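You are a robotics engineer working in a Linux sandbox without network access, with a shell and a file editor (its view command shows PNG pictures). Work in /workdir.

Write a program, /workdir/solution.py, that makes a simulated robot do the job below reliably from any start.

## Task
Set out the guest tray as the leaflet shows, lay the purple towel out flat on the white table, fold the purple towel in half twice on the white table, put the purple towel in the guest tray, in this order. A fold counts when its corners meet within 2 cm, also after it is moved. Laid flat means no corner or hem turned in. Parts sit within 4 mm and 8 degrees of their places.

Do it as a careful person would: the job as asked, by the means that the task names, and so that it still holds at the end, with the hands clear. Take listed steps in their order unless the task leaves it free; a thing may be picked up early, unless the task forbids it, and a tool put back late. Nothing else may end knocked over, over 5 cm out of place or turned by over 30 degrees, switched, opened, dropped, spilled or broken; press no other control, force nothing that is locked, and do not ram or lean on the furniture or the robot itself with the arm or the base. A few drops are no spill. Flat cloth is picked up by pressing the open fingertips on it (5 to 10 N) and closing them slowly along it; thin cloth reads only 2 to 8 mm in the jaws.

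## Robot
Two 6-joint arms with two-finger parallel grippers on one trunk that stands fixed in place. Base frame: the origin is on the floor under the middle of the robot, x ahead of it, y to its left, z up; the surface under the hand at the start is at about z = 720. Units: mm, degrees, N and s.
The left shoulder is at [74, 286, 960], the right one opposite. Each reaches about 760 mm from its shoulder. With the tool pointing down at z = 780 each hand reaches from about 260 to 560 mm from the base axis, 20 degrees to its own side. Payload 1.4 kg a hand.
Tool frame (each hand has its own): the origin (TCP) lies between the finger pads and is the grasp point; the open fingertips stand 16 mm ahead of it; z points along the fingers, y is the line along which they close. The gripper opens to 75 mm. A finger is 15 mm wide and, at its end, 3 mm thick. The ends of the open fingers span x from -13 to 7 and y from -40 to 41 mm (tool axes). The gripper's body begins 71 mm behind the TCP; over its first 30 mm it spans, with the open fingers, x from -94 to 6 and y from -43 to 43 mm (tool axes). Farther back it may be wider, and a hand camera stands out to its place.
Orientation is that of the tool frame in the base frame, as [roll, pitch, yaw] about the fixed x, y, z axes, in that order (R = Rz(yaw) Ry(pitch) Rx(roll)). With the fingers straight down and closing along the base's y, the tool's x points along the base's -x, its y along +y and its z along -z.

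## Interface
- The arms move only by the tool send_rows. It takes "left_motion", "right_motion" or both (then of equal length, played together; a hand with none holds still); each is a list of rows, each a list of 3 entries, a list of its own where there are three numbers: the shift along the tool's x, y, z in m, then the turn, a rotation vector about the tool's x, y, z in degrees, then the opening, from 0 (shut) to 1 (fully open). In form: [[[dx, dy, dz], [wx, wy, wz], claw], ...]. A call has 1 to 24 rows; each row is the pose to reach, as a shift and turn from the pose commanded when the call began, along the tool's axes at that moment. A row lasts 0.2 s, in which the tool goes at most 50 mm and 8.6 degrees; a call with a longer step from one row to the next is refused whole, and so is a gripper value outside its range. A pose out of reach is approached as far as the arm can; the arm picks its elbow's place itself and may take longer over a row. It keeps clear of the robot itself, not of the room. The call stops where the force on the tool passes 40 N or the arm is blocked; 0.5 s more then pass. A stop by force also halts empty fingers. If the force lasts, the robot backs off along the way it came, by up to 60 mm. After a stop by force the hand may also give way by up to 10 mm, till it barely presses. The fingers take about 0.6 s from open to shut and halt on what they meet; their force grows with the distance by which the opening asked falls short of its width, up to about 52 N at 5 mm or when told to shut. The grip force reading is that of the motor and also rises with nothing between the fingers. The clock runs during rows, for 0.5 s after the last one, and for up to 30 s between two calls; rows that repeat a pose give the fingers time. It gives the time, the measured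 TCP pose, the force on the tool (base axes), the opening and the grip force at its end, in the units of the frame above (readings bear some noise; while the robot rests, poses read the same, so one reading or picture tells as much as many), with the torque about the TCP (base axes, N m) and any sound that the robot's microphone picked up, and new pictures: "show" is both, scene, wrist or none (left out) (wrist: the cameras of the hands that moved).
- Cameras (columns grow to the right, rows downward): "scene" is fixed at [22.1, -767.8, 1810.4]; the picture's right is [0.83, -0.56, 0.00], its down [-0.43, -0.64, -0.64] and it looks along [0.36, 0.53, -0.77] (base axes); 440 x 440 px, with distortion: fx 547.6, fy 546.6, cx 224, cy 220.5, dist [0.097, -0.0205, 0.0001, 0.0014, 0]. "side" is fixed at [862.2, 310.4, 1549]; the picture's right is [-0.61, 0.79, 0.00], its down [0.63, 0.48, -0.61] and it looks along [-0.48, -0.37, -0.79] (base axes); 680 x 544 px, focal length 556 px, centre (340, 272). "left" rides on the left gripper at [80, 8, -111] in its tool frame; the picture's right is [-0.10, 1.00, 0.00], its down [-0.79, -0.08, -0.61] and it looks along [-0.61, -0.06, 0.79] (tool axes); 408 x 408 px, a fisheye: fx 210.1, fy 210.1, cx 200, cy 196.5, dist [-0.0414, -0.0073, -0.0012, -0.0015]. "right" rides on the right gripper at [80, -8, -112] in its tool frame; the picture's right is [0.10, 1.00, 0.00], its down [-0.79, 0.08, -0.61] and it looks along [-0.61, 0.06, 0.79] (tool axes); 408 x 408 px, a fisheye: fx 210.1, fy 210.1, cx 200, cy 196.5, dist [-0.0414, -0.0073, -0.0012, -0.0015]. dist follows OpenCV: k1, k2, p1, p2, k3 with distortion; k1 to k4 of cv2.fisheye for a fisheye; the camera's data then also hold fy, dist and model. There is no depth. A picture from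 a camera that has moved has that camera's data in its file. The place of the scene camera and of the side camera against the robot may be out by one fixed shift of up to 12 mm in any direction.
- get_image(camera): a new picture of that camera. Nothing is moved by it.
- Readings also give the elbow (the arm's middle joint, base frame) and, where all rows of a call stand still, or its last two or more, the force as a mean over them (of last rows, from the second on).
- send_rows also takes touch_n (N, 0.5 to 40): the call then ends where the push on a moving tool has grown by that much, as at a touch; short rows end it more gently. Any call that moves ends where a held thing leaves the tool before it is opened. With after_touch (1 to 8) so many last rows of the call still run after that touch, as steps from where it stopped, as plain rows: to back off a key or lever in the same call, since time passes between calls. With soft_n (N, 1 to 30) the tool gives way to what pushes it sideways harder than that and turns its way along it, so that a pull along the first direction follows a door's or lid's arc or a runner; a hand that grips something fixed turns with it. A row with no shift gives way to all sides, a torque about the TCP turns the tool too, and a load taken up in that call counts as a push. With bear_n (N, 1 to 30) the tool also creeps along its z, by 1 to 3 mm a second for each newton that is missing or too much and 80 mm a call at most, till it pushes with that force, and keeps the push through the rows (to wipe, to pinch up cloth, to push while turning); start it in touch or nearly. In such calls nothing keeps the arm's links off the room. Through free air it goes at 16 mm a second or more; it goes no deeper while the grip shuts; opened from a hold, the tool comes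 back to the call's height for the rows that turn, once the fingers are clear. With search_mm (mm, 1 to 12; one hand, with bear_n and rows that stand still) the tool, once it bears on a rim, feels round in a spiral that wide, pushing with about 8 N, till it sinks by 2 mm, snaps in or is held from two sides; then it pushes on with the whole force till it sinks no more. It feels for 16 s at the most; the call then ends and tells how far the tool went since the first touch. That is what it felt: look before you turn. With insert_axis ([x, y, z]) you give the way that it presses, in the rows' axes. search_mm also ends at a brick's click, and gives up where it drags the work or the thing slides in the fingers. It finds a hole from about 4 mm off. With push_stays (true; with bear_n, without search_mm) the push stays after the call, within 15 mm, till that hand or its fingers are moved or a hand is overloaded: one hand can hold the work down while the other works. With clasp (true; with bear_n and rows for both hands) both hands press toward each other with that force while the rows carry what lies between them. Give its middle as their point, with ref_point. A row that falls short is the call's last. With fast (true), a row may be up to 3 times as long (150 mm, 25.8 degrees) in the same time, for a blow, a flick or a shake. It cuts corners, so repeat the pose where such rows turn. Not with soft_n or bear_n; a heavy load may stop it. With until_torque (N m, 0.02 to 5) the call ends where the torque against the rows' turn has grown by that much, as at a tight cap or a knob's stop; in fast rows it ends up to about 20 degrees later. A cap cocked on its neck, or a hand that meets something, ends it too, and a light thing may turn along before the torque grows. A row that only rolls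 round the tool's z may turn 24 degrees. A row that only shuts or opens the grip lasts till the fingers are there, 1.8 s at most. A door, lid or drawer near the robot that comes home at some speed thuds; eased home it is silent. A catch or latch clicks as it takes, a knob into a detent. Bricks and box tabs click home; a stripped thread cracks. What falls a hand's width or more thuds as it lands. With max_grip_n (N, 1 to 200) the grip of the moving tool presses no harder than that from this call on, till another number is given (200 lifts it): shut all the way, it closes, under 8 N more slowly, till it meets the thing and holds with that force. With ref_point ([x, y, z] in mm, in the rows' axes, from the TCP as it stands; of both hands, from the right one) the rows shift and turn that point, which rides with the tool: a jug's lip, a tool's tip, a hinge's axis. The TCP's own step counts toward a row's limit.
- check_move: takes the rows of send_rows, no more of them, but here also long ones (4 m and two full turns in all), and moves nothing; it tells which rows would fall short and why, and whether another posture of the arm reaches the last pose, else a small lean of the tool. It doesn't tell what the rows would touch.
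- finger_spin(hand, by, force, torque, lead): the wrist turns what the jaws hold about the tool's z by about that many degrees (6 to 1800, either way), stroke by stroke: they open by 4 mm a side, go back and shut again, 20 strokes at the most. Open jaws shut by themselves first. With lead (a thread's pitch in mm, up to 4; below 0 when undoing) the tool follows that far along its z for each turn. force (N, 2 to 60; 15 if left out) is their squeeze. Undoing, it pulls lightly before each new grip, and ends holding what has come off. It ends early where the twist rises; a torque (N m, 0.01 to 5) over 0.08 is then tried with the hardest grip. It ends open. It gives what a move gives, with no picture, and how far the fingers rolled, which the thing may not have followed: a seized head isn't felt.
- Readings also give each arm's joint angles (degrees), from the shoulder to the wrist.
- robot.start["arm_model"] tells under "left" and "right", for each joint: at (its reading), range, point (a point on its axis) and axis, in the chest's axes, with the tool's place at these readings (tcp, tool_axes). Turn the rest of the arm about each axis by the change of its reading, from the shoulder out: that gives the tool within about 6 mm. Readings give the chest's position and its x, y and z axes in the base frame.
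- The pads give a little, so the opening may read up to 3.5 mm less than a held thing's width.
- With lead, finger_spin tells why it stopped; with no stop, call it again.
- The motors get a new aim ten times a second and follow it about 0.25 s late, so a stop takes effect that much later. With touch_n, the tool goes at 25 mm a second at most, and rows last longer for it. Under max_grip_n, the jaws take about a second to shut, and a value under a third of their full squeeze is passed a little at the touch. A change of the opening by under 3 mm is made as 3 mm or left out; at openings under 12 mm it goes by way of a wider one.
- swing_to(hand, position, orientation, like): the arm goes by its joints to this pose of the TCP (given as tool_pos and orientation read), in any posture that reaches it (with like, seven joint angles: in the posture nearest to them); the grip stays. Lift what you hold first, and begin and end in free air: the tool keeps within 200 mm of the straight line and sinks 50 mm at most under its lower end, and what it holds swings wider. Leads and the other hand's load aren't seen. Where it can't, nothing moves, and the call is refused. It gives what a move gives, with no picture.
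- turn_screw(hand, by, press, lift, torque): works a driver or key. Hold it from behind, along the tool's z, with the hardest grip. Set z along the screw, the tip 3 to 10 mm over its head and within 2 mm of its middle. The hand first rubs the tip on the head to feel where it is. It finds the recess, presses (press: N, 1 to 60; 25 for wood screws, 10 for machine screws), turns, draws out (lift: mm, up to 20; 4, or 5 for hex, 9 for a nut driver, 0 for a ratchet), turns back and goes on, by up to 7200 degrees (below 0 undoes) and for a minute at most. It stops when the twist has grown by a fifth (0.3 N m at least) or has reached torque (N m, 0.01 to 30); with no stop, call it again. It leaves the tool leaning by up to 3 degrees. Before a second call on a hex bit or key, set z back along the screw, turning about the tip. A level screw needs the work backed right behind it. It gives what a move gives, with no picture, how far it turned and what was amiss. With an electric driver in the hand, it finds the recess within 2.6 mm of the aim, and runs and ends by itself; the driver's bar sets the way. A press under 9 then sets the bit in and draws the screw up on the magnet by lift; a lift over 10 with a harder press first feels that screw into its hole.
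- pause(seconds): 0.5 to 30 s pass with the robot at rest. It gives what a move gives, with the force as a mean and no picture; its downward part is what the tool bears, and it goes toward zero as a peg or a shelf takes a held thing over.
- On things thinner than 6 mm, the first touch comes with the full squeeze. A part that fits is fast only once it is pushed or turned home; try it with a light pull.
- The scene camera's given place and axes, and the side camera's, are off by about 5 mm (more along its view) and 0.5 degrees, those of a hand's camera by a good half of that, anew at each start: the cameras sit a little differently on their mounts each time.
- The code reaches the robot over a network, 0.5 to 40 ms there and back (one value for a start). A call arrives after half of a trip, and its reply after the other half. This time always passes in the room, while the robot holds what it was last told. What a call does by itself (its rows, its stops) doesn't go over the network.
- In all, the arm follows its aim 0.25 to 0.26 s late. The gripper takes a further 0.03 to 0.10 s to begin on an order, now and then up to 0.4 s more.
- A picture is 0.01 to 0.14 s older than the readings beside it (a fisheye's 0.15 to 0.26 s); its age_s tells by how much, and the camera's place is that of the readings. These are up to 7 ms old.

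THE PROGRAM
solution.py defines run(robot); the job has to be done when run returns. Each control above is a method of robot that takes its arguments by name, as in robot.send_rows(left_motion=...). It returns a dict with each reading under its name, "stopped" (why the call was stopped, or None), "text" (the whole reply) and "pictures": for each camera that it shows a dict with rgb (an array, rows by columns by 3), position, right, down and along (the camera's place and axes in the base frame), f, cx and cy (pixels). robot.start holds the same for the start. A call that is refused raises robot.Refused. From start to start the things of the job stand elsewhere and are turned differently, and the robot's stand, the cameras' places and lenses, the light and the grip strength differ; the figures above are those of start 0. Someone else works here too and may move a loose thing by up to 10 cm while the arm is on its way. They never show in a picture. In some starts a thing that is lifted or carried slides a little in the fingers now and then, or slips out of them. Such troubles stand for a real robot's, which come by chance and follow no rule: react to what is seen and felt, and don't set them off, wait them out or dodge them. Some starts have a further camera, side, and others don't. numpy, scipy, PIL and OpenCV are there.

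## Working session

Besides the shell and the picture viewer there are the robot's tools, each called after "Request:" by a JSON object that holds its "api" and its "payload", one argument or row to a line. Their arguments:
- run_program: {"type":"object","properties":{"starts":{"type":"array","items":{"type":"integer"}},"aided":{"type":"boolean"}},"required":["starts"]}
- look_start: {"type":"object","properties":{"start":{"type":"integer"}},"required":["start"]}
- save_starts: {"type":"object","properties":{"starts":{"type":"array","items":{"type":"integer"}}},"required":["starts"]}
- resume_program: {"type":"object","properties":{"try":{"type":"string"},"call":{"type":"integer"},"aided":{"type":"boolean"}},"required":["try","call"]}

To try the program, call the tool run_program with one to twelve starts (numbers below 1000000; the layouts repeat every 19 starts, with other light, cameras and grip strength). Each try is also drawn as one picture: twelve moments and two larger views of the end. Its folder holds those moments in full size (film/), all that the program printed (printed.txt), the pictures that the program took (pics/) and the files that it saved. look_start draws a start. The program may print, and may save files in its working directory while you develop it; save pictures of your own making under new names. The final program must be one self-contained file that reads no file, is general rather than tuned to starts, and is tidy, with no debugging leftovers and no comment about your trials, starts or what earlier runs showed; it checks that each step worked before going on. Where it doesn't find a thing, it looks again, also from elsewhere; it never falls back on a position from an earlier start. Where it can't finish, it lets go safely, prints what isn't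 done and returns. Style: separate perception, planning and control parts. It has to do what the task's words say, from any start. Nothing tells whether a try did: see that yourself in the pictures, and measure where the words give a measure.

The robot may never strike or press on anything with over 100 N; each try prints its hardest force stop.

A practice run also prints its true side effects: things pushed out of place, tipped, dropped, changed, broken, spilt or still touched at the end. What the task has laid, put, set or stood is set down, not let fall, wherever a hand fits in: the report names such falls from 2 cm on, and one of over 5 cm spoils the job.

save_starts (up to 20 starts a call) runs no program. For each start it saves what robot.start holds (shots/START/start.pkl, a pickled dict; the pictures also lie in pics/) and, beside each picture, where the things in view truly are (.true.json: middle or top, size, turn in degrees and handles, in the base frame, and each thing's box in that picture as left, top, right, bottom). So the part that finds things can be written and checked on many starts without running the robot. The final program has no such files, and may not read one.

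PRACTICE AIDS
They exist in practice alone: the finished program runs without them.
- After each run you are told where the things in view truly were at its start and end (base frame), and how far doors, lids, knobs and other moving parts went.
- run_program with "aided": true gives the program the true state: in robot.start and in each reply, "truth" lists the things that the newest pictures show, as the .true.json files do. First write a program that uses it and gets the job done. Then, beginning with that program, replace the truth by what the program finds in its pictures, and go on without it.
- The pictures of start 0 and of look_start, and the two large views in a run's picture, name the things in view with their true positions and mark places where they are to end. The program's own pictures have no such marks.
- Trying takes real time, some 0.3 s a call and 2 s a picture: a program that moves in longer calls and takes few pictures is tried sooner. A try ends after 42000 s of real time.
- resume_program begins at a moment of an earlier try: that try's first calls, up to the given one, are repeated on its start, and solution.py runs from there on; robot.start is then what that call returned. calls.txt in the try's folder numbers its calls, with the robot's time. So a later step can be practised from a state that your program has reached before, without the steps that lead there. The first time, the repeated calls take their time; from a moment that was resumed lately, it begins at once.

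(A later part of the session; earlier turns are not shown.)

```bash
cd /workdir && cat src/i_towel_plan.py
```

```text
# =============================================================================
# Planning: the towel
# =============================================================================


def turned(way, degrees):
    return turn([0, 0, degrees])[:2, :2] @ way


class Workplace:
    """Where the towel is worked on: left of the board, clear of the robot, in reach of both hands."""

    def __init__(self, board):
        self.board_side = board.p[1] + BOARD_HALF[1]
        self.right = float(np.clip(20.0, self.board_side + 45, self.board_side + 100))
        self.middle = self.right + TOWEL_WIDTH / 2
        self.near = max(240.0, board.p[0] - BOARD_HALF[0] - 10)
        self.far = 682.0
        self.turned = vec(428.0, self.middle - 20)
        self.right_hand_far = self.board_side < 25
        self.stacked = vec(self.near + (115 if self.right_hand_far else 130), max(self.board_side + 118, 75.0))
        self.stacked_heading = -15.0 if self.right_hand_far else 15.0
        self.viewpoints = {1: (340, 520), 2: (350, 480), 4: (405,)}
        self.bounds = vec(130.0, self.board_side - 120), vec(800.0, self.board_side + 520)


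class Pull:
    """Fingertips pressed on the cloth draw it along. They begin at `start`, and each leg adds stations."""

    def __init__(self, start, yaw):
        self.stations = [(start, yaw)]

    def by(self, shift, swing=0.0):
        start, yaw = self.stations[-1]
        count = math.ceil(max(norm(shift) / 45, abs(swing) / 12))
        self.stations += [(start + shift * k / count, yaw + swing * k / count) for k in range(1, count + 1)]
        return self

    def around(self, lever, swing):
        """Swings about the point that lies `lever` from the fingers."""
        start, yaw = self.stations[-1]
        for angle in np.linspace(0, swing, math.ceil(abs(swing) / 12) + 1)[1:]:
            self.stations.append((start + lever - turned(lever, angle), yaw + angle))
        return self

    def poses(self, model, z):
        poses = []
        for place, yaw in self.stations:
            clear_of_body = min(0.0, (place[0] - 295) * 0.3) * max(0.0, math.cos(math.radians(yaw)))
            poses.append(tips_level_at(model, at_height(place, z), yaw, clear_of_body))
        return poses

    def room(self, model):
        return min(model.room(pose) for pose in self.poses(model, TABLE))


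def flattening_pulls(towel, place):
    """Pulls that take the towel further toward lying flat in its place, the best first; none once it does."""
    far, near = (towel.far_right + towel.far_left) / 2, (towel.near_right + towel.near_left) / 2
    far_way = -left_of(unit(towel.far_left - towel.far_right))
    near_way = -left_of(unit(towel.near_left - towel.near_right))
    slack = TOWEL_LENGTH - towel.lengths
    misplaced = (min(towel.near_right[0], towel.near_left[0]) < 218 or towel.near_right[0] > place.near + 75
                 or abs(heading(near_way)) > 14 or not -30 < near[1] - place.middle < 45)
    if slack.max() < 14 and not misplaced:
        return []
    room_ahead = place.far - far[0]
    if slack.min() > 40 or misplaced:
        ends = [(far - far_way * 22, far_way, vec(place.far - 22, place.middle + 10)),
                (near + near_way * 22, near_way, vec(place.near + 10, place.middle))]
        return [Pull(start, heading(way)).by(end - start, -heading(way)) for start, way, end in ends[0 if room_ahead > 30 else 1:]]
    ends = [(near + near_way * 22, -towel.ahead), (far - far_way * 22, towel.ahead)]
    side = towel.left * (1 if slack[1] > slack[0] else -1)
    return [Pull(start + side * aside, heading(towel.ahead)).by(way * (slack.max() + 25))
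            for aside in (80, 40) for start, way in (ends if near[0] - place.near > room_ahead else ends[::-1])]


def tow(towel, swing, target):
    """The pull that turns the towel by `swing` and takes its middle nearest to the target.

    Drawn by one edge, the cloth follows like a trailer: it stays flat, and turns about a point beyond its middle.
    """
    choices = []
    for way, half in zip((towel.ahead, towel.left, -towel.ahead, -towel.left), np.tile(towel.half, 2)):
        hitch = half - 30
        if hitch < 55 and abs(swing) > 20:
            continue
        pivot = 0.32 * norm(towel.half) ** 2 / hitch
        rest = target - towel.middle - pivot * (turned(way, swing) - way)
        drawn = way * np.clip(rest @ way, 0, 140)
        yaw = wrap(heading(way) + swing / 2 + 20, 180) - 20 - swing / 2
        choices.append((norm(rest - drawn), Pull(towel.middle + way * hitch, yaw).by(drawn).around(-way * (hitch + pivot), swing)))
    return min(choices, key=lambda choice: choice[0])[1]


def next_turn(towel, place):
    """The pull that takes the doubled towel further toward lying with its hems on the right; None once it does."""
    across_stripes = towel.ahead if towel.hems[0] else towel.left
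    swing = -45 - wrap(heading(across_stripes) + 45, 180)
    if abs(swing) > 65:
        return tow(towel, swing / 2, towel.middle + vec(38 if swing < 0 else -5, 90))
    off = towel.middle - place.turned
    if abs(swing) < 14 and min(towel.near_left[0], towel.near_right[0]) > 262 and off[0] < 50 and abs(off[1]) < 38:
        return None
    return tow(towel, swing, place.turned)


def next_stack_turn(towel, place):
    """The pull that takes the folded towel further toward lying with its hems farthest; None once it does."""
    across_stripes = towel.ahead if towel.hems[0] else towel.left
    swing = 45 - wrap(heading(across_stripes) - place.stacked_heading + 45, 180)
    if abs(swing) > 50:
        return tow(towel, swing / 2, place.stacked + vec(25, 25))
    off = towel.middle - place.stacked
    if abs(swing) < 9 and -14 < off[0] < 25 and -16 < off[1] < 22:
        return None
    return tow(towel, swing, place.stacked)


@dataclass(eq=False)
class End:
    """A corner of the towel beside which a hand pinches, and how the hand stands there."""

    arm: object
    corner: np.ndarray
    flank: int              # 1 for a corner on the left, -1 on the right
    yaw: float
    lean: float
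    inset: float            # from the corner along the edge to the fingers
    least: float            # the opening at which the fingers hold every layer
    tilt: float = 0.0       # lowers the finger that stands on the table
    inward: int = 1         # 1 at the near edge, -1 at the far one
    drift: float = 0.0      # how far to the left of its goal the corner is aimed
    short: float = 0.0      # how far before its goal the hand stops
    goal: np.ndarray = None


class Edge:
    """The towel is pinched beside two corners: one finger stands on the table and one on the cloth, `bite`
    from the edge, and they shut on the tuck that rises between them."""

    def __init__(self, towel, layers, ends, bite, opening):
        self.layers, self.ends, self.bite, self.opening = layers, ends, bite, opening
        self.arms, self.hems, self.way = [end.arm for end in ends], towel.hems, towel.ahead
        self.top = TABLE + layers * LAYER
        self.follow = opening / 4

    def side(self, end):
        return left_of(self.way) * end.flank

    def inward(self, end):
        return self.way * end.inward

    def yaw(self, end):
        return heading(self.way) + end.yaw

    def pinch_pose(self, end):
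        middle = end.corner + self.inward(end) * (self.bite - self.opening / 2) - self.side(end) * end.inset
        level = TABLE + 1 + 0.42 * self.opening * math.sin(math.radians(end.tilt))
        return tips_level_at(end.arm.model, at_height(middle, level), self.yaw(end), end.lean, self.inward(end) * end.tilt)


class Fold(Edge):
    """The near edge is lifted and laid over onto the far edge. Its tucks unroll the way that it is carried."""

    length = hover = line = None

    @property
    def free(self):
        return self.length / 2 - self.bite

    def raised(self, middle):
        """Poses that lift the edge and draw the rest of the cloth till its middle is near the fold's line."""
        middle = middle + self.way * (self.line - middle[0]) / self.way[0]
        span = norm(self.ends[0].arm.tip[:2] - self.ends[1].arm.tip[:2]) + sum(end.inset for end in self.ends)
        poses = {}
        for end in self.ends:
            place = middle - self.way * 38 + self.side(end) * (span / 2 - end.inset)
            end.goal = place + self.way * (self.length / 2 + 38) + self.side(end) * end.inset
            high = tips_at(end.arm.model, at_height(place, TABLE + 1.42 * self.free - 19), self.yaw(end), end.lean)
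            poses[end.arm] = [end.arm.pose.shifted(UP * 30), high]
        return poses

    def square_to_goals(self):
        self.way = left_of(unit(self.ends[0].goal - self.ends[1].goal))

    def to_go(self, end):
        return (end.goal - end.arm.tip[:2]) @ self.way

    def pose(self, end, short, height):
        place = end.goal - self.way * short - self.side(end) * end.inset + left_of(self.way) * end.drift
        return tips_at(end.arm.model, at_height(place, self.top + height), self.yaw(end), end.lean)

    def arc(self, end, slack=0.0):
        """Keeps the lifted cloth just slack enough that the fold doesn't roll beyond the middle."""
        heights = np.linspace(self.free, self.hover, 4)
        return [self.pose(end, height + self.bite + spare + slack, height) for height, spare in zip(heights, (22, 4, -8, -17))]


class FirstFold(Fold):
    """Hem onto hem. The upper layer becomes the inside of the second fold and has the shorter way round it,
    so its right corner is laid that much inside the lower one."""

    length, hover, line = TOWEL_LENGTH, 58.0, 292.0

    def __init__(self, towel, left, right):
        super().__init__(towel, 1, [End(right, towel.near_right, -1, 90.0, 12.0, 30.0, 1.5, drift=25.0, short=-16.5),
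                                    End(left, towel.near_left, 1, 90.0, 0.0, 20.0, 1.5, drift=-1.0, short=-12.0)], 30.0, 48.0)

    def shortfall(self, end, stripe):
        """By how much the hovering hem would miss its goal: by the hand's place, and by the stripe behind it."""
        by_hand = self.to_go(end) - (43.0 if end.flank > 0 else 55.0)
        if stripe is None:
            return by_hand
        trust, bulge = (0.85, 7.0) if end.flank > 0 else (0.4, 3.0)
        return by_hand + trust * (stripe - 2 * STRIPE_PITCH - bulge - by_hand)


class SecondFold(Fold):
    """Across the doubled towel, whose hems lie on the right. The hands lean apart to fit beside each other."""

    length, hover, line = TOWEL_WIDTH, 48.0, 312.0

    def __init__(self, towel, left, right):
        super().__init__(towel, 2, [End(right, towel.near_right, -1, 90.0, 25.0, 26.0, 5.0, tilt=8.0, drift=-4.0, short=39.0),
                                    End(left, towel.near_left, 1, 90.0, -20.0, 26.0, 5.0, tilt=8.0, drift=-1.0, short=38.0)], 44.0, 62.0)

    def arc(self, end, slack=0.0):
        return super().arc(end, slack + (3.0 if end.flank > 0 else 8.0))


class Carry(Edge):
    """The folded towel is pinched at both its ends beside its open side, and carried between the hands like a
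    stretcher. Only its closed side hangs down, so the layers can't shift at the corners.

    It is lifted toward that side and set down away from it, so that what hangs always trails. The hands lean
    apart to keep one's wrist clear of the other's forearm; the right one stands up again beside the bottles.
    """

    INSET, TILT = 42.0, 7.0
    HANGING = TOWEL_WIDTH / 2 - INSET
    FIRST_TOUCH, REST = -68.0, 72.0 - INSET

    def __init__(self, towel, place, bay, left, right):
        leans = ((12, 27, 8), (25, 35, 35)) if place.right_hand_far else ((28, 32, 8), (20, 25, 22))
        self.leans = dict(zip((right, left), leans))
        ends = [End(arm, towel.far_left, 1, yaw, self.leans[arm][0], self.INSET, 9.5, tilt=13.0, inward=-1) if far else
                End(arm, towel.near_left, 1, yaw, self.leans[arm][0], self.INSET, 6.0, tilt=9.0)
                for arm, yaw, far in ((right, 90.0, place.right_hand_far), (left, -90.0, not place.right_hand_far))]
        super().__init__(towel, 4, ends, 48.0, 62.0)
        self.follow = (self.opening - 12) * 0.45
        self.bay, self.span = bay, None

    def held(self, end, point, yaw, lean, reach=tips_at):
        return reach(end.arm.model, point, yaw + end.yaw, lean, direction(yaw) * end.inward * self.TILT)

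    def in_bay(self, end, along, height, spread=0.0):
        """The hand over the bay, from where the towel first touches (1) to where it rests (0)."""
        point = self.bay.outward((-end.inward * (self.span / 2 + spread), self.REST + along * (self.FIRST_TOUCH - self.REST), height))
        _, carrying, resting = self.leans[end.arm]
        return self.held(end, point, self.bay.yaw, resting + along * (carrying - resting), tips_at if along > 0.5 else tips_level_at)

    def way_over(self):
        self.span = -sum(end.arm.tip[:2] @ self.inward(end) for end in self.ends)
        ways = {}
        for end in self.ends:
            lifts = [at_height(-self.side(end) * aside, up) * self.HANGING for aside, up in ((0.05, 0.2), (0.45, 0.75), (0.75, 1.2), (0.75, 1.65))]
            leans = np.linspace(lean_of(end.arm.pose), self.leans[end.arm][1], len(lifts))
            ways[end.arm] = [self.held(end, end.arm.tip + lift, heading(self.way), lean) for lift, lean in zip(lifts, leans)]
            ways[end.arm].append(self.in_bay(end, 1.0, 1.5 * self.HANGING))
        return ways

    def way_down(self):
        return {end.arm: [self.in_bay(end, along, up * self.HANGING) for along, up in ((1.0, 1.05), (0.62, 0.72), (0.25, 0.4), (0.0, 0.2))]
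                for end in self.ends}

    def at_rest(self, spread=0.0):
        return {end.arm: self.in_bay(end, 0.0, 7.0, spread) for end in self.ends}


def at_level(pose, z):
    return Pose(at_height(pose.p, z), pose.R)
```

```bash
cd /workdir && cat src/m_towel.py src/f_towel.py
```

```text
# =============================================================================
# The job: the towel
# =============================================================================

PINCH_PRESS = 8.0
PULL_PRESS = 5.0
TOUCH_PRESS = 2.0


class TowelWork:
    """The left hand looks at the towel and draws it over the table; both hands fold and carry it.

    `towel` is its outline as it was last seen.
    """

    def __init__(self, body, scene):
        self.body, self.scene = body, scene
        self.left, self.right = body.left, body.right
        self.towel = None

    def place(self):
        return Workplace(self.scene.board)

    # The steps

    def lay_flat(self):
        trace("variant", self.place.board_side)  #dev
        self.park_right()
        for _ in range(8):
            self.survey(1)
            pulls = flattening_pulls(self.towel, self.place)
            if not pulls:
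                return
            self.draw(next((pull for pull in pulls if pull.room(self.left.model) > 3), pulls[-1]), 1)
        raise Trouble("the towel doesn't lie flat")

    def fold_twice(self):
        self.stage("FLAT")  #dev
        self.fold(FirstFold, TOWEL_LENGTH / 2, TOWEL_WIDTH)
        self.stage("FOLD1")  #dev
        self.turn(next_turn, 2)
        self.stage("TURNED")  #dev
        self.fold(SecondFold, TOWEL_WIDTH / 2, TOWEL_LENGTH / 2)

    def put_in_tray(self):
        self.stage("FOLD2")  #dev
        self.turn(next_stack_turn, 4)
        self.stage("STACKED")  #dev
        carry = self.take_edge(lambda: Carry(self.towel, self.place, self.bay, self.left, self.right))
        self.note("held")  #dev
        self.go(carry.way_over(), stride=22, swing=6, dwell=2)
        self.note("over")  #dev
        self.go(carry.way_down(), stride=14, swing=5, dwell=1)
        self.note("down")  #dev
        self.press(carry.at_rest(), PULL_PRESS)
        self.spread(carry.at_rest(carry.follow), carry.opening)
        self.rise(carry.arms, 110)
        self.scene.bay_taken = True
        self.part_hands()
        self.stage("END")  #dev
        self.check_bay()

    def let_go(self):
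        """Lowers what the fingers still have, opens them, and takes the hands up."""
        arms = [self.left, self.right]
        holding = [arm for arm in arms if arm.aim.opening == 0 and arm.width > 1.5]
        if holding:
            self.body.shift(holding, UP * (TRAY_TOP - min(arm.tip[2] for arm in holding)), touch_n=8.0)
            self.body.jaws(holding, 50)
        self.body.move({arm: [at_level(arm.pose, max(arm.pose.p[2], 880))] for arm in arms}, stride=20, press=0)

    # Looking

    @property
    def bay(self):
        return self.scene.tray @ Pose(at_height(BAY, TRAY_FLOOR))

    def survey(self, layers):
        """The left hand looks at the towel from above; once more from higher up if need be."""
        arm, views = self.left, []
        for z, sideways in ((930, 0), (990, 50), (990, -50)):
            for x in sorted(self.place.viewpoints[layers], key=lambda x: abs(x - arm.pose.p[0])):
                y = self.place.middle + (30 if layers < 2 else 0) + sideways
                self.go({arm: [in_reach(arm.model, (x, y, z), 0.0)]}, opening=0, dwell=2)
                views.append(self.scene.look(arm))
            self.towel = find_towel(ClothSight(*views), TABLE + layers * LAYER, *self.place.bounds)
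            if self.towel is not None:
                trace("survey", self.towel.corners.astype(int).tolist(), self.towel.lengths, self.towel.widths, truth=True)  #dev
                return
        raise Trouble("the towel isn't found")

    def find_corners(self, edge, ends):
        """Each hand looks closely at the corner that it is to pinch; tells whether any was seen."""
        seen = False
        for end in ends:
            corner = ClothSight(end.arm.picture()).corner(end.corner, -edge.inward(end), edge.side(end), edge.top, 22.0, edge.hems)
            trace("corner", end.corner, corner, truth=True)  #dev
            if corner is not None:
                end.corner, seen = corner, True
        return seen

    def find_goals(self, fold, reach):
        """Each hand looks at the corner that its own is to meet; gives what they saw."""
        sights = {}
        for end in fold.ends:
            sights[end] = ClothSight(end.arm.picture())
            corner = sights[end].corner(end.goal, fold.way, fold.side(end), fold.top, reach, fold.hems)
            trace("goal", end.goal, corner, truth=end is fold.ends[-1])  #dev
            if corner is not None:
                end.goal = corner
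        fold.square_to_goals()
        return sights

    def check_bay(self):
        arm, bay = self.right, self.bay
        self.go({arm: [in_reach(arm.model, bay.outward((30, -20, 190)), 20.0)]}, opening=0, dwell=2)
        towel = find_towel(ClothSight(self.scene.look(arm)), TRAY_FLOOR + 4 * LAYER, bay.p[:2] - 190, bay.p[:2] + 190)
        towel and trace("bay", towel.corners - bay.p[:2], towel.lengths, towel.widths)  #dev
        if towel is None or (np.abs(towel.corners - bay.p[:2]) > BAY_HALF + 15).any():
            raise Trouble("the towel isn't seen to lie in its bay")

    # Moving

    def go(self, goals, **options):
        ended = self.body.move(goals, **options)
        if ended and not ("out of reach" in ended and all(norm(arm.pose.p - own[-1].p) < 12 for arm, own in goals.items())):
            raise Trouble(f"a move ended early ({ended})")

    def rise(self, arms, height, **options):
        self.go({arm: [arm.stand.shifted(UP * height)] for arm in arms}, **options)

    def park_right(self):
        arm = self.right
        back = arm.pose.p + at_height(unit((arm.model.base - arm.pose.p)[:2]) * 30, 0)
        up = in_reach(arm.model, at_height(back, max(back[2], 890)), swing_of(arm.model, arm.pose))
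        self.go({arm: [up] + way_between(arm.model, up, in_reach(arm.model, (330, self.place.board_side - 190, 920), 50.0))})

    def part_hands(self):
        left, right = self.left, self.right
        self.go({left: [in_reach(left.model, left.pose.p + vec(0, 140, 30), -90.0, 25.0)],
                 right: [in_reach(right.model, right.pose.p + vec(0, -50, 30), 90.0, 15.0)]})
        self.go({left: [in_reach(left.model, (330, self.place.board_side + 240, 930), 0.0)]})

    def press(self, poses, force):
        """Sets the fingertips down lightly at these poses, and then presses with about this force."""
        self.go({arm: [pose] for arm, pose in poses.items()}, rows=3, dwell=1, press=TOUCH_PRESS)
        trace("touched", *[(arm.tip, arm.force) for arm in poses])  #dev
        for _ in range(3):
            self.go({arm: [at_level(pose, arm.pose.p[2] - 1)] for arm, pose in poses.items()}, rows=2, press=force)
            trace("pressed", *[(arm.tip, arm.force) for arm in poses])  #dev
            if all(abs(arm.force[2] - force) < 2.5 or abs(arm.pose.p[2] - 1 - arm.stand.p[2]) < 1 for arm in poses):
                return

    # Drawing the towel over the table

    def draw(self, pull, layers):
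        arm = self.left
        touch = pull.poses(arm.model, TABLE + 2 * layers)[0]
        self.go({arm: [touch.shifted(UP * 70), touch.shifted(UP * 14)]}, opening=FULL_OPENING)
        self.press({arm: touch}, PULL_PRESS)
        z = TABLE + 2 * layers + arm.stand.p[2] - touch.p[2]
        ended = arm.move(*pull.poses(arm.model, z)[1:], stride=20, swing=4, dwell=1)
        trace("drawn", *[(s[0], round(s[1])) for s in (pull.stations[0], pull.stations[-1])], arm.tip, arm.force, "z", round(z))  #dev
        self.rise([arm], 12 if ended else 6, rows=2, press=0)
        self.rise([arm], 50)

    def turn(self, next_pull, layers):
        for _ in range(7):
            pull = next_pull(self.towel, self.place)
            if pull is None:
                return
            self.draw(pull, layers)
            self.survey(layers)
        raise Trouble("the towel doesn't come round")

    # Pinching

    def take_edge(self, plan):
        """Pinches the edge that plan() gives, wherever the towel is by then, and gives that edge."""
        edge = self.come_to(plan())
        if edge.layers < 4 and not self.find_corners(edge, edge.ends):
            self.rise(edge.arms, 60)
            self.park_right()
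            self.survey(edge.layers)
            edge = self.come_to(plan())
            self.find_corners(edge, edge.ends)
        ends = edge.ends
        for _ in range(5):
            poses = {end.arm: edge.pinch_pose(end) for end in ends}
            self.go({arm: [pose.shifted(UP * 10)] for arm, pose in poses.items()}, rows=2)
            self.body.settle({arm: pose.shifted(UP * 10) for arm, pose in poses.items()}, tolerance=2.0, tries=1)
            self.press(poses, PINCH_PRESS)
            if edge.layers == 1:
                self.feel_table(ends)
            self.pinch({end.arm: edge.inward(end) * edge.follow for end in ends})
            ends = [end for end in ends if end.arm.width < end.least]
            if not ends:
                return edge
            self.rise([end.arm for end in ends], -3, rows=2, press=PULL_PRESS)
            self.spread({end.arm: poses[end.arm] for end in ends}, edge.opening)
            if edge.layers < 4:
                self.find_corners(edge, ends)
            for end in ends:
                end.tilt = min(end.tilt + 3, 19.0)
        raise Trouble("the towel's edge isn't in the fingers")

    def come_to(self, edge):
        for end in reversed(edge.ends):
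            self.go({end.arm: [edge.pinch_pose(end).shifted(UP * 80)]}, opening=edge.opening)
        self.go({end.arm: [edge.pinch_pose(end).shifted(UP * 30)] for end in edge.ends}, dwell=2)
        return edge

    def feel_table(self, ends):
        """Corrects the arms' models by where they met the table. The right camera looks at its corner aslant,
        so an error of height has also shifted that corner sideways."""
        for end in ends:
            if end.arm.force[2] > 4:
                trace("touch", end.arm.side, round(end.arm.tip[2], 1), end.arm.force)  #dev
                if end.arm is self.right:
                    end.drift += 1.5 * np.clip(end.arm.tip[2] - TABLE - 1.8, -4, 4)
                end.arm.learn_touch(TABLE + 1)

    def pinch(self, shifts):
        """Shuts the pressed fingertips slowly, while the hands move by {arm: shift}."""
        arms, goals = list(shifts), {arm: [arm.stand.shifted(at_height(shift, 0))] for arm, shift in shifts.items()}
        for _ in range(3):
            rows = max(2, round(max(arm.aim.opening for arm in arms) / 8))
            if not self.body.move(goals, rows=rows, dwell=1, opening=0, press=PINCH_PRESS):
                break
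            for arm in arms:
                arm.aim.opening = arm.width
        trace("pinched", *[(arm.tip, arm.force, arm.width) for arm in arms])  #dev
        self.body.shift(arms, UP * 4, rows=2, opening=0, press=0)

    def spread(self, poses, opening):
        """Undoes a pinch: the fingers open while they press, back to where they stood, and rise."""
        self.go({arm: [at_level(pose, arm.stand.p[2])] for arm, pose in poses.items()}, rows=7, dwell=1, opening=opening)
        trace("spread", *[(arm.tip, arm.force) for arm in poses])  #dev
        self.rise(list(poses), 7, rows=2, press=0)
        self.go({arm: [pose.shifted(UP * 32)] for arm, pose in poses.items()}, dwell=2)

    # Folding

    def fold(self, kind, length, width):
        """Makes a fold of this kind, after which the towel has to be about so long and wide."""
        fold = self.take_edge(lambda: kind(self.towel, self.left, self.right))
        self.go(fold.raised(self.towel.middle), stride=24, swing=6, dwell=2)
        self.find_goals(fold, 45.0)
        self.go({end.arm: fold.arc(end) for end in fold.ends}, stride=22, swing=6, dwell=2)
        sights = self.find_goals(fold, 26.0)
        if kind is FirstFold:
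            self.line_up_stripes(fold, sights)
        lows = {end.arm: fold.pose(end, end.short, 14.0) for end in fold.ends}
        self.go({arm: [pose] for arm, pose in lows.items()}, rows=3, dwell=2)
        self.body.settle(lows, tolerance=2.0, tries=1)
        trace("low", *[(arm.pose.p - pose.p) for arm, pose in lows.items()])  #dev
        self.unroll(fold)
        self.park_right()
        self.survey(2 * fold.layers)
        if np.abs(np.r_[self.towel.lengths - length, self.towel.widths - width]).max() > 45:
            raise Trouble("the towel isn't folded in half")

    def line_up_stripes(self, fold, sights):
        """Draws the hovering hem on till the stripes of its layer are nearly over those of the lower one."""
        for tries_left in (2, 1, 0):
            missing = {end: fold.shortfall(end, self.stripe_distance(fold, end, sights[end])) for end in fold.ends}
            trace("short", *[(round(missing[end], 1), round(fold.to_go(end))) for end in fold.ends])  #dev
            short = {end: fold.to_go(end) - np.clip(missing[end], -8, 20) for end in fold.ends}
            if max(missing.values()) < 8 or not tries_left:
                break
            self.go({end.arm: [fold.pose(end, short[end] + max(3.0, -missing[end]), fold.hover)] for end in fold.ends}, rows=2, dwell=1)
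            sights = self.find_goals(fold, 14.0)
        for end in fold.ends:
            end.short += short[end]

    def stripe_distance(self, fold, end, sight):
        """From the goal to the upper layer's second stripe behind its hem; the fold's loop tells which one that is."""
        inside = end.goal - fold.side(end) * 45
        loop = sight.edge(inside - fold.way * fold.length / 2, -fold.way, 60.0, fold.top + 3, 30.0)
        expected = 2 * STRIPE_PITCH + (1.6 * (4 - loop.beyond(inside) - fold.length / 2) if loop else 15)
        stripe = sight.stripe(inside - fold.way * expected, fold.way, 60.0, fold.top + 6, 24.0)
        return stripe and stripe.beyond(inside)

    def unroll(self, fold):
        """Opens the fingers with the trailing one at rest, then lets that one sweep the tuck open."""
        self.go({arm: [arm.pose.shifted(at_height(fold.way * 22, 4))] for arm in fold.arms}, rows=4, dwell=1, opening=44)
        self.go({arm: [arm.pose.shifted(at_height(fold.way * 15, up)) for up in (22, 110)] for arm in fold.arms}, stride=20)
    def note(self, tag):  #dev
        L, R = self.left, self.right; L.picture(); trace(tag, R.tip, R.width, L.tip, L.width, L.force, R.force, truth=True)  #dev
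    def stage(self, tag):  #dev
        REC[0].towel(tag); tag in ('FLAT', 'FOLD1', 'TURNED', 'FOLD2', 'STACKED') and REC[0].state(self.body, self.scene)  #dev


# =============================================================================
# Perception: the towel
# =============================================================================

CLOTH_RIM = 2.5
HEM_BAND = 7.5


def left_of(way):
    return vec(-way[1], way[0])


class Line:
    """A line on the table through `point`; `normal` points off the cloth."""

    def __init__(self, point, normal):
        self.point, self.normal = np.array(point[:2], float), unit(normal)

    def beyond(self, point):
        return float((point[:2] - self.point) @ self.normal)

    def moved(self, distance):
        return Line(self.point + self.normal * distance, self.normal)

    def foot(self, point):
        return point[:2] - self.normal * self.beyond(point)

    def meet(self, other):
        return np.linalg.solve([self.normal, other.normal], [self.normal @ self.point, other.normal @ other.point])


def line_through(found, middle, normal, length):
    """The line through most of these (place along, offset from) a line by `middle`; None if too few agree."""
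    if len(found) < 5:
        return None
    places, shifts = np.array(found).T
    weights = (np.abs(shifts - np.median(shifts)) < 4 + 0.1 * length) * 1.0
    design = np.c_[np.ones(len(places)), places]
    for scale in (6.0, 3.0, 2.0, 2.0):
        shift, slope = np.linalg.solve(design.T @ (design * weights[:, None]) + np.diag([1e-6, 150.0]), design.T @ (weights * shifts))
        weights = 1 / (1 + ((shifts - shift - slope * places) / scale) ** 2) ** 2
    if weights.sum() < 3.5:
        return None
    return Line(middle + normal * (shift + 0.25), normal - slope * left_of(normal))


class ClothSight:
    """What a few pictures show of the purple cloth, asked for by places in the world."""

    def __init__(self, *views):
        self.views = views
        self.layers = []
        for view in views:
            purple = np.clip(view.saturation / 0.3 - 0.5, 0, 1) * view.coloured(268, 27, 0.0, 25)
            self.layers.append(np.dstack([purple, view.unknown()]).astype(np.float32))

    def purple(self, places, z):
        """From 0 to 1 at each place, as the nearest camera that sees it has it; nan where none does."""
        points = np.concatenate([places, np.full(places.shape[:-1] + (1,), z)], axis=-1)
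        result, nearest = np.full(places.shape[:-1], np.nan), np.full(places.shape[:-1], np.inf)
        for view, layers in zip(self.views, self.layers):
            values = sample(layers, view.project(points))
            distance = np.linalg.norm(points - view.camera.p, axis=-1)
            better = (values[..., 1] < 0.1) & (distance < nearest)
            result[better], nearest[better] = values[..., 0][better], distance[better]
        return result

    def _across(self, middle, normal, length, z, offsets):
        """Pairs of a place along the line through `middle` and the purple at these offsets from it."""
        along = np.arange(-length / 2, length / 2 + 1, 3.0)
        return zip(along, self.purple(middle + along[:, None, None] * left_of(normal) + offsets[None, :, None] * normal, z))

    def border(self, middle, normal, length, z, reach=20.0, outermost=False):
        """The line near `middle` where the purple ends toward `normal`; None if it isn't seen."""
        offsets, found = np.arange(-reach - 10, reach + 4, 0.5), []
        for place, profile in self._across(middle, normal, length, z, offsets):
            ends = [k for k in np.flatnonzero((profile[:-1] > 0.5) & (profile[1:] <= 0.5))
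                    if 20 <= k < len(offsets) - 6 and (profile[k - 20:k] > 0.5).all() and (profile[k + 1:k + 6] <= 0.5).all()]
            if ends:
                found.append((place, offsets[ends].max() if outermost else min(offsets[ends], key=abs)))
        return line_through(found, middle, normal, length)

    def base(self, middle, normal, length, reach):
        """Where the cloth meets the table, seen from beyond that edge: its cut side is purple even at a hem."""
        offsets, found = np.arange(-reach, reach + 4, 0.5), []
        for place, profile in self._across(middle, normal, length, TABLE + 1, offsets):
            last = np.flatnonzero(profile > 0.15).max(initial=-1)
            if 0 <= last < len(offsets) - 5 and not np.isnan(profile[last:last + 5]).any():
                found.append((place, offsets[last]))
        return line_through(found, middle, normal, length)

    def edge(self, middle, normal, length, z, reach=20.0, hem=False):
        """An outer edge of the cloth. At a hem a white band lies beyond the purple."""
        if hem and all(Line(middle, normal).beyond(view.camera.p) > 50 for view in self.views):
            return self.base(middle, normal, length, max(reach, 20.0))
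        line = self.border(middle, normal, length, z, reach, outermost=not hem)
        return line and line.moved(HEM_BAND if hem else -CLOTH_RIM)

    def stripe(self, middle, normal, length, z, reach=28.0):
        near = self.border(middle - normal * STRIPE_WIDTH / 2, normal, length, z, reach)
        far = near and self.border(near.point + near.normal * STRIPE_WIDTH, -near.normal, length, z, 7.0)
        return far and Line((near.point + far.point) / 2, near.normal - far.normal)

    def corner(self, guess, way, side, z, reach, hems):
        """Where the edges that face `way` and `side` meet near the guess; None unless both are seen."""
        lines = [Line(guess, way), Line(guess, side)]
        for search in (reach, 8.0):
            for k in (1, 0):
                own, other = lines[k], lines[1 - k]
                middle = own.foot(own.meet(other) - other.normal * 45)
                lines[k] = self.edge(middle, own.normal, 66.0, z, search, hems[k])
                if lines[k] is None:
                    return None
        return lines[0].meet(lines[1])


class Outline:
    """The towel as it lies: its corners far right, far left, near left and near right, and the area it covers.

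    `hems` tells whether the stripes run along its far edge, and whether along its right one.
    """

    def __init__(self, corners, area, hems):
        self.corners, self.area, self.hems = np.array(corners), area, hems
        self.far_right, self.far_left, self.near_left, self.near_right = self.corners
        self.middle = self.corners.mean(axis=0)
        self.ahead = unit(self.far_right + self.far_left - self.near_left - self.near_right)
        self.left = left_of(self.ahead)
        self.half = vec(self.ahead @ (self.far_right + self.far_left - 2 * self.middle),
                        self.left @ (self.far_left + self.near_left - 2 * self.middle)) / 2
        self.lengths = vec(norm(self.far_right - self.near_right), norm(self.far_left - self.near_left))
        self.widths = vec(norm(self.near_left - self.near_right), norm(self.far_left - self.far_right))


def find_towel(sight, z, near_corner, far_corner):
    """The outline of the largest piece of purple cloth between these bounds; None unless it is seen well."""
    cell = 2.0
    places = np.stack(np.meshgrid(*[np.arange(low, high, cell) for low, high in zip(near_corner, far_corner)],
                                  indexing="ij"), axis=-1)
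    purple = sight.purple(places, z)
    cloth = cv2.morphologyEx((purple > 0.5).astype(np.uint8), cv2.MORPH_OPEN, np.ones((3, 3)))
    cloth = ndimage.binary_fill_holes(cv2.morphologyEx(cloth, cv2.MORPH_CLOSE, np.ones((11, 11)), borderValue=0))
    labels, count = ndimage.label(cloth)
    if count == 0:
        return None
    cloth = labels == 1 + np.argmax(np.bincount(labels.ravel())[1:])
    around = ndimage.binary_dilation(cloth, iterations=3) & ~cloth
    if cloth.sum() * cell ** 2 < 12000 or np.isnan(purple[around]).mean() > 0.25:
        return None
    slopes = np.array(np.gradient(cv2.GaussianBlur(np.nan_to_num(purple, nan=1.0), (0, 0), 1.5)))
    across_stripes = np.sum((slopes[0] + 1j * slopes[1])[ndimage.binary_erosion(cloth, iterations=6)] ** 2)
    grain = np.angle(across_stripes, deg=True) / 2
    ahead, hems = direction(wrap(grain, 90.0)), (abs(grain) < 45, abs(grain) >= 45)
    points, corners = places[cloth], []
    for end, flank in ((1, -1), (1, 1), (-1, 1), (-1, -1)):
        way, side = ahead * end, left_of(ahead) * flank
        rough = points[np.argmax(points @ (way + side))]
        fine = sight.corner(rough, way, side, z, 14.0, hems)
        corners.append(fine if fine is not None and norm(fine - rough) < 14 else rough)
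    return Outline(corners, cloth.sum() * cell ** 2, hems)
```

```bash
cd /workdir && cat src/l_parts.py && cat t45.py t97.py
```

```text
# =============================================================================
# The job: setting out the tray
# =============================================================================

GRIP_FORCE, FULL_GRIP = 20.0, 200.0
FEATHER_PRESS = 0.5
SLIDE_MARGIN = 25.0
MOST_TROUBLES = 14
MOST_MOVES = 26
# Hand poses from which to look: x and y from the board's middle, z and yaw.
OVER_BOARD = ((10, -180, 955, 0), (0, -170, 945, -80), (20, -40, 945, 0), (90, -150, 940, -20), (0, -290, 955, -30),
              (10, 120, 945, 30), (-40, -60, 930, -70))
OVER_SEATS = ((20, -20, 935, 0), (20, -50, 925, -70), (70, -10, 925, 20)) + OVER_BOARD
# Shifts from the seen middle of a seat with which a part is tried in it.
SEAT_TRIES = [vec(0, 0, 0)] * 2 + [at_height(direction(137.5 * k) * (0.8 + 0.15 * k), 0) for k in range(9)]


class TrayWork:
    """The right hand sets the parts on their seats in the leaflet's order.

    `placed` are the parts that were seen to sit there, `load` is the one in the fingers, and `held` its pose there.
    `failed` are the hand's poses in grasps that did not work, `doubted` the parts that had to be set again,
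    `handled` the last part that the hand went for, and `sights` what it has seen since it last let go of one.
    """

    def __init__(self, body, scene):
        self.scene, self.arm = scene, body.right
        self.parts, self.placed, self.failed, self.doubted = leaflet_parts(), [], [], []
        self.load = self.held = self.handled = None
        self.sights = []

    @property
    def loose(self):
        return [part for part in self.parts if part not in self.placed]

    def set_out(self):
        moves = 0
        for _ in range(MOST_TROUBLES):
            try:
                self.survey(OVER_BOARD if self.loose else OVER_SEATS)
                if not self.loose:
                    break
                while self.loose and moves < MOST_MOVES:
                    moves += 1
                    self.move_part(self.loose[0])
            except Trouble as trouble:
                print(f"Trying again: {trouble}.")
                trace("TROUBLE", trouble)  #dev
                self.let_go()
        self.arm.jaws(0, max_grip_n=FULL_GRIP)
        if self.loose:
            raise Trouble("these aren't in their places: " + ", ".join(part.name for part in self.loose))

    # Looking

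    def sight(self):
        sight = PartSight(self.scene.look(self.arm), self.scene, self.parts)
        for part in self.placed:
            part.pose = self.seat_of(part)
        self.sights = self.sights[-2:] + [sight]
        return sight

    def seat_of(self, part):
        return self.scene.tray @ Pose(part.seat)

    def on_seat(self, part, pose, aside, rise):
        """Whether a part at this pose is no more than so far beside its seat and above it."""
        off, middle = self.seat_of(part).inverse() @ pose, UP * part.shape.height / 2
        shift = off.outward(middle) - middle
        trace("  seat", part.name, shift * 10, round(tilt_of(off), 1), round(wrap(off.yaw, 180)))  #dev
        return norm(shift[:2]) < aside and shift[2] < rise and (part.shape.round or abs(wrap(off.yaw, 180)) < 1.5 * aside)

    def survey(self, viewpoints):
        """Finds the parts anew, from as many viewpoints as that takes. What bears a placed part is in its place too."""
        bases = [part.base for part in self.placed]
        missing = sorted((part for part in self.parts if part not in bases), key=lambda part: part.hue is None)
        self.sights = []
        for count, (x, y, z, yaw) in enumerate(viewpoints):
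            self.travel(in_reach(self.arm.model, self.scene.board.outward((x, y, z)), yaw), opening=0)
            self.sight()
            for part in list(missing) if count else ():
                pose = locate(part, self.sights, 30.0 if part in self.placed else 12.0, part is self.handled and part in self.loose)
                if pose is not None:
                    missing.remove(part)
                    part.pose = pose
                    if part in self.placed and not self.on_seat(part, pose, 9.0, 9.0):
                        self.placed.remove(part)
            if not missing or (count > 2 and all(part in self.placed for part in missing)):
                return
        raise Trouble("these aren't found: " + ", ".join(part.name for part in missing))

    def watch(self, wanted):
        """Keeps up with the loose parts; tells how far the wanted one is from where it was thought to be."""
        sight, before = self.sight(), wanted.pose
        for part in self.loose:
            level = sight.on_level(part.pose)
            seen = fit_part([sight] if level else self.sights, part, part.pose, sight.freedom(part.pose), (8, 5, 3, 2, 2))
            if level and not seen.sure and seen.in_sight > 60:
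                trace("  lost", part.name, seen.agreeing, seen.in_sight)  #dev
                seen = next((found for found in sight.standing(part) if found.sure and sight.vacant(part, found.pose)), seen)
            if seen.sure:
                part.pose = seen.pose
            elif part is wanted and level:
                raise Trouble(f"the {part.name} isn't where it was")
        trace("  watch", wanted.name, (wanted.pose.p - before.p) * 10, part=wanted)  #dev
        return norm(before.step_to(wanted.pose) * vec(1, 1, 1, 0.5, 0.5, 0.5))

    def see_load(self):
        """Sees how the fingers have their load; gives how far the arm's model has it from where the picture does."""
        seen = self.sight()
        found = seen.in_fingers(self.load, self.held)
        if found.sure:
            self.held = seen.view.hand.inverse() @ found.pose
        self.load.pose = seen.view.hand @ self.held
        bias = (self.arm.pose @ self.held).p - self.load.pose.p
        trace("  load", found.agreeing, found.in_sight, self.held.p * 10, "bias", bias * 10, part=self.load)  #dev
        return bias

    # Moving

    def heed(self, ended, goal):
        """Makes sure that a move has got to its goal, or as good as there."""
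        if ended and "left the tool" in ended and self.load:
            name, self.load = self.load.name, None
            raise Trouble(f"the {name} has slipped out of the fingers")
        if ended and not ("out of reach" in ended and norm(self.arm.pose.p - goal.p) < 10):
            raise Trouble(f"a move of the right hand ended early ({ended})")

    def go(self, *waypoints, **options):
        self.heed(self.arm.move(*waypoints, **options), waypoints[-1])

    def ease_to(self, goal, **options):
        self.heed(self.arm.ease_to(goal, **options), goal)

    def way_to(self, goal, opening=0.0):
        """Poses that lead there over all that is in the way."""
        points = hand_points(max(self.arm.width, opening))
        if self.load:
            points = np.vstack([points, self.held.outward(part_points(self.load.shape))])
        around = Surroundings(self.scene, [part for part in self.parts if part is not self.load])
        return around.way_over(self.arm.model, points, self.arm.pose, goal, SLIDE_MARGIN)

    def travel(self, goal, opening=None):
        self.go(*self.way_to(goal, opening or 0.0), opening=opening, stride=30, dwell=2)

    def reaches(self, hand):
        return self.arm.can_reach(*self.way_to(hand.shifted(UP * 60)), hand.shifted(vec(-5, 0, -3)))

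    # Handling a part

    def around(self, part):
        return Surroundings(self.scene, others_of(part, self.parts), part.pose.outward(part_points(part.shape)))

    def plan(self, part, aside=False):
        """The grasp that takes the part to its seat, or else to a free spot where it can be taken better."""
        around, doubtful = self.around(part), []
        spots = around.free_spots(part) + around.lying_spots(part, self.arm.model.base)
        for target in spots if aside else [self.seat_of(part)] + spots:
            for grasp in plan_grasps(part, target, self.arm.model, around, crosswise=target in spots)[:20]:
                hand = part.pose @ grasp.grip
                untried = all(norm(hand.step_to(other)) > 12 for other in self.failed)
                if untried and self.reaches(hand) and (tilt_of(part.pose) < 12 or self.reaches(grasp.target @ grasp.grip)):
                    trace("plan", part.name, "hand", round(swing_of(self.arm.model, hand)), round(lean_of(hand)), grasp.opening, "to", target.p, round(tilt_of(target)), len(doubtful))  #dev
                    return grasp
                doubtful.append(grasp)
        trace("plan doubtful", part.name, len(doubtful))  #dev
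        return doubtful[len(self.failed) % min(len(doubtful), 3)] if doubtful else None

    def make_room(self, part):
        """Sets aside the nearest thing that keeps the fingers from this part."""
        points = part.pose.outward(part_points(part.shape))
        bases = [other.base for other in self.placed]
        gaps = {other: other.shape.distance(other.pose.inward(points)).min() - other.shape.height / 4
                for other in others_of(part, self.parts) if other not in bases}
        for other in sorted(gaps, key=gaps.get):
            if gaps[other] < 40 and self.plan(other, aside=True):
                self.placed = [placed for placed in self.placed if placed is not other]
                return self.move_part(other, aside=True)
        raise Trouble(f"the fingers have no room at the {part.name}")

    def move_part(self, part, aside=False):
        self.handled = part
        if part.shape is DISH and not aside and self.on_seat(part, part.pose, 9.0, 9.0):
            self.ease_in(part)
            return self.check_seat(part)
        grasp = self.approach(part, aside)
        if grasp is None:
            return self.make_room(part)
        self.take(part, grasp)
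        self.failed.pop()
        self.go(self.arm.pose.shifted(UP * 25), stride=10)
        if norm(grasp.target.p - self.seat_of(part).p) > 5:
            self.set_aside(grasp.target)
        else:
            self.insert(part)
            self.check_seat(part)

    def approach(self, part, aside):
        """Brings the open fingers just over the part, wherever it is by then; None if they have no room there."""
        for _ in range(4):
            grasp = self.plan(part, aside)
            if grasp is None:
                return None
            self.failed.append(part.pose @ grasp.grip)
            top = part.pose.outward(part_points(part.shape))[:, 2].max()
            self.travel(at_level(part.pose @ grasp.grip, max(top + 45, 835)), opening=grasp.opening)
            if self.watch(part) < 8:
                self.go(at_level(part.pose @ grasp.grip, top + FINGERTIP + 8), stride=20, dwell=2)
                if self.watch(part) < 6:
                    return grasp
            self.failed.pop()
        raise Trouble(f"the {part.name} doesn't stay in one place")

    def take(self, part, grasp):
        arm, goal = self.arm, part.pose @ grasp.grip
        arm.settle(at_level(goal, arm.pose.p[2]), tries=2)
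        if arm.move(goal, touch_n=7.0) and arm.pose.p[2] > goal.p[2] + 4:
            raise Trouble(f"the fingers met something at the {part.name}")
        arm.settle(goal, tries=2)
        arm.jaws(0, max_grip_n=GRIP_FORCE)
        if not -3.5 < arm.width - grasp.width < 2.5:
            raise Trouble(f"the {part.name} isn't in the fingers")
        self.load, self.held = part, Pose(-goal.inward(arm.pose.p) * vec(1, 0, 1)) @ grasp.grip.inverse()
        trace("shut", arm.width, goal.inward(arm.pose.p) * 10, part=part)  #dev

    def over(self, target, height):
        """The hand's pose that has the load so high over the target, turned about its axis as it is now."""
        spin = (target.inverse() @ self.load.pose).yaw
        spin = spin if self.load.shape.round else 180.0 * round(spin / 180)
        return (target @ on_floor((0, 0), spin) @ self.held.inverse()).shifted(UP * height)

    def bring(self, target, height):
        """Takes the load to so high over the target."""
        choices = [pose @ self.held.inverse() for _, pose in spins(self.load, target, self.held, self.arm.model, self.around(self.load))]
        choices = choices or [self.over(target, 0.0)]
        self.travel(next((hand for hand in choices if self.reaches(hand)), choices[0]).shifted(UP * height))
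        self.see_load()

    def sink(self, target, height, **options):
        """Lowers the load toward this height over the target, with no more than a light push; gives the height reached."""
        goal = self.over(target, height)
        ended = self.arm.move(goal, dwell=2, press=FEATHER_PRESS, touch_n=14.0, **options)
        if ended and "as much as was asked" not in ended:
            self.heed(ended, goal)
        reached = (self.arm.pose @ self.held).p - target.p
        trace("down", reached[2], reached[:2] * 10, self.arm.force)  #dev
        return reached[2]

    def set_aside(self, spot):
        self.bring(spot, SLIDE_MARGIN)
        self.sink(spot, -6.0, stride=5)
        self.release()

    def insert(self, part):
        """Lowers the part into its seat. Where it stays on the rim, it is lifted and tried again."""
        rim = part.depth
        self.bring(self.seat_of(part), rim + SLIDE_MARGIN)
        self.ease_to(self.over(self.seat_of(part), max(rim + 5, 15)), tries=1)
        for shift in SEAT_TRIES:
            seat = self.seat_of(part).shifted(shift + self.see_load())
            self.ease_to(self.over(seat, rim + 3))
            if part.shape is DISH:
                return self.set_dish(seat)
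            if self.sink(seat, rim - 8, stride=4) < max(rim - 4, rim / 2):
                self.sink(seat, -3.0, stride=5)
                return self.release()
            self.go(self.over(seat, max(rim + 6, 15)), dwell=2, press=0)
        raise Trouble(f"the {part.name} doesn't go into its place")

    def set_dish(self, seat):
        """The dish gives way in the fingers, so the hand can't feel a rim under it. It is let go and then eased in."""
        arm, dish = self.arm, self.load
        self.sink(seat, 1.0, stride=4)
        self.go(at_level(arm.stand, arm.pose.p[2] + 0.7), rows=2, dwell=1, press=0)
        self.release()
        self.ease_in(dish)

    def ease_in(self, dish):
        """Two fingertips inside the dish push it to all four sides: where it is still on its frame, it drops in."""
        seat = self.seat_of(dish)
        over, inside, *strokes = easing_strokes(self.arm.model, seat)
        self.travel(over, opening=EASING_OPENING)
        self.scene.look(self.arm)
        self.go(inside, stride=8, dwell=1)
        self.arm.settle(inside, tries=1)
        for stroke in strokes:
            self.go(stroke, stride=4, dwell=1)
        self.go(inside.shifted(UP * 50), stride=12, dwell=2)
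        dish.pose = seat

    def release(self):
        arm, part = self.arm, self.load
        part.pose, self.load, self.sights = arm.pose @ self.held, None, []
        arm.jaws(min(arm.width + 14.5, FULL_OPENING))
        trace("open", arm.width, part=part)  #dev
        self.go(arm.stand.shifted(UP * 48), stride=12, dwell=2, press=0)

    def check_seat(self, part):
        """A shallow seat, or a doubt, takes a second look from another side."""
        sights, leeway = [self.sight()], max(self.doubted.count(part) - 1, 0)

        def sits():
            level = part.shape is not DISH or tilt_of(seen.pose) < 2.3 + leeway
            return self.on_seat(part, seen.pose, 4.0 + leeway, part.depth / 2 - 1.0 + leeway) and level

        seen = fit_part(sights, part, part.pose, RESTING, (8, 5, 3, 2, 2))
        if part.depth < 8 or not (seen.sure and sits()):
            yaw = 5.0 if abs(swing_of(self.arm.model, self.arm.pose)) > 40 else -80.0
            self.travel(in_reach(self.arm.model, (max(part.pose.p[0], 300), part.pose.p[1], 880), yaw))
            seen = fit_part(sights + [self.sight()], part, part.pose, RESTING, (8, 5, 3, 2, 2))
        trace("check", seen.agreeing, seen.in_sight, part=part)  #dev
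        if seen.sure and not sits():
            part.pose = seen.pose
            self.doubted.append(part)
            raise Trouble(f"the {part.name} doesn't sit in its place")
        self.placed.append(part)

    def let_go(self):
        """Sets down what is still in the fingers, on the board if it can, and takes the hand up."""
        arm = self.arm
        if self.load and arm.width > self.load.shape.grip_width / 2:
            try:
                self.set_aside(self.around(self.load).free_spots(self.load)[0])
            except Trouble:
                if self.load:
                    arm.move(at_level(arm.pose, TABLE), touch_n=5.0)
        self.load = None
        arm.jaws(min(arm.width + 12, FULL_OPENING))
        arm.move(at_level(arm.pose, max(arm.pose.p[2], 860)), stride=15, press=0)
import sys,re,glob,numpy as np
def f(D): return str(np.round(D).astype(int).tolist()).replace(' ','').replace('],[','|').replace('[[','[').replace(']]',']')
rows=[];show=sys.argv[2].split(',') if len(sys.argv)>2 else ['FOLD2','AGAIN','END']
for fn in glob.glob(f'runs/{sys.argv[1]}_start*/out.txt'):
    o=[];M=False;W=[]
    for l in open(fn):
        if l.startswith('variant'): o+=[l[8:].split('yb')[0].replace(' ',''),fn.split('start')[1][:-8].rjust(2)];M=l.startswith('variant (1,')
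        if 'CRASH' in l: o.append(l[-70:].strip())
        if ' pinched ' in l: W.append('/'.join(re.findall(r'\] (\S+) \|',l)))
        m=re.search(r'TOWEL (\w+) (\[\[.*?\]\])',l)
        if not m: continue
        C=np.array(eval(m[2]),float);top=re.search(r'top (\d+)',l)[1]
        if m[1]=='FOLD1':
            v=(C[1]-C[0])[:2];v/=np.linalg.norm(v);A=np.array([[v[1],-v[0],0],[v[0],v[1],0],[0,0,1]]).T
            o.append('w'+','.join(W)+' 1:'+f(np.array([C[2]-C[1],C[3]-C[0]])@A));W=[]
        elif m[1] in show:
            order=[0,3,2,1] if M else [1,2,3,0];D=C[order]-C[order[0]]
            D=D if m[1]=='END' else np.c_[D[:,1]*(1 if M else -1),D[:,0],D[:,2]]
            H=np.linalg.norm(D[:,None,:2]-D[None,:,:2],axis=2)
            o.append(('w'+','.join(W)+' ')*bool(W)+m[1][0]+f(D[1:])+f'={H.max():.0f}');W=[]
    rows.append(' '.join(o))
print('(u hemward, v outward, z) bottom to top');print(*sorted(rows),sep='\n')
"""per start: gaps at FOLD2/STACKED/END (horizontal max, 3D max), carry stages"""
import sys,glob,re,numpy as np,itertools
def gap(C): return max(np.linalg.norm((a-b)[:2]) for a,b in itertools.combinations(C,2))
def gap3(C): return max(np.linalg.norm(a-b) for a,b in itertools.combinations(C,2))
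for d in sorted(glob.glob(f'runs/{sys.argv[1]}_start*'),key=lambda d:int(d.split('start')[1])):
    L=open(d+'/out.txt').read().split('\n');out=[d.split('start')[1]];T={}
    for l in L:
        m=re.search(r'TOWEL (\w+) (\[\[.*?\]\])',l)
        if m: T[m[1]]=np.array(eval(m[2]))
    out+=['%s %2d/%2d'%(k[0],gap(T[k]),gap3(T[k])) for k in('FOLD2','STACKED','END') if k in T]
    i=next((n for n,l in enumerate(L) if l.startswith('use')),len(L))
    out.append('tows %d'%sum('drawn' in l for l in L[next((n for n,l in enumerate(L) if 'TOWEL FOLD2' in l),0):i]))
    out.append('w '+' '.join('/'.join(re.findall(r'\] (\d+\.\d+) \|',l)) for l in L[i:] if 'pinched' in l))
    for tag in('held','over','down'):
        for l in L[i:]:
            if f' {tag} ' in l:
                C=np.array(eval(l.split('TRUE ')[1].split(' ')[0]));w=re.findall(r'\] (\d+\.\d+) ',l)[:2];D=C[[1,2,3]]-C[0]
                out.append('%s %s c1-c2 %s'%(tag[0],'/'.join(w),str((C[1]-C[2]).tolist()).replace(' ','')))
    out+=[l[:60] for l in L[i:] if 'reach' in l or 'CRASH' in l][:2]
    print(' | '.join(out))
```

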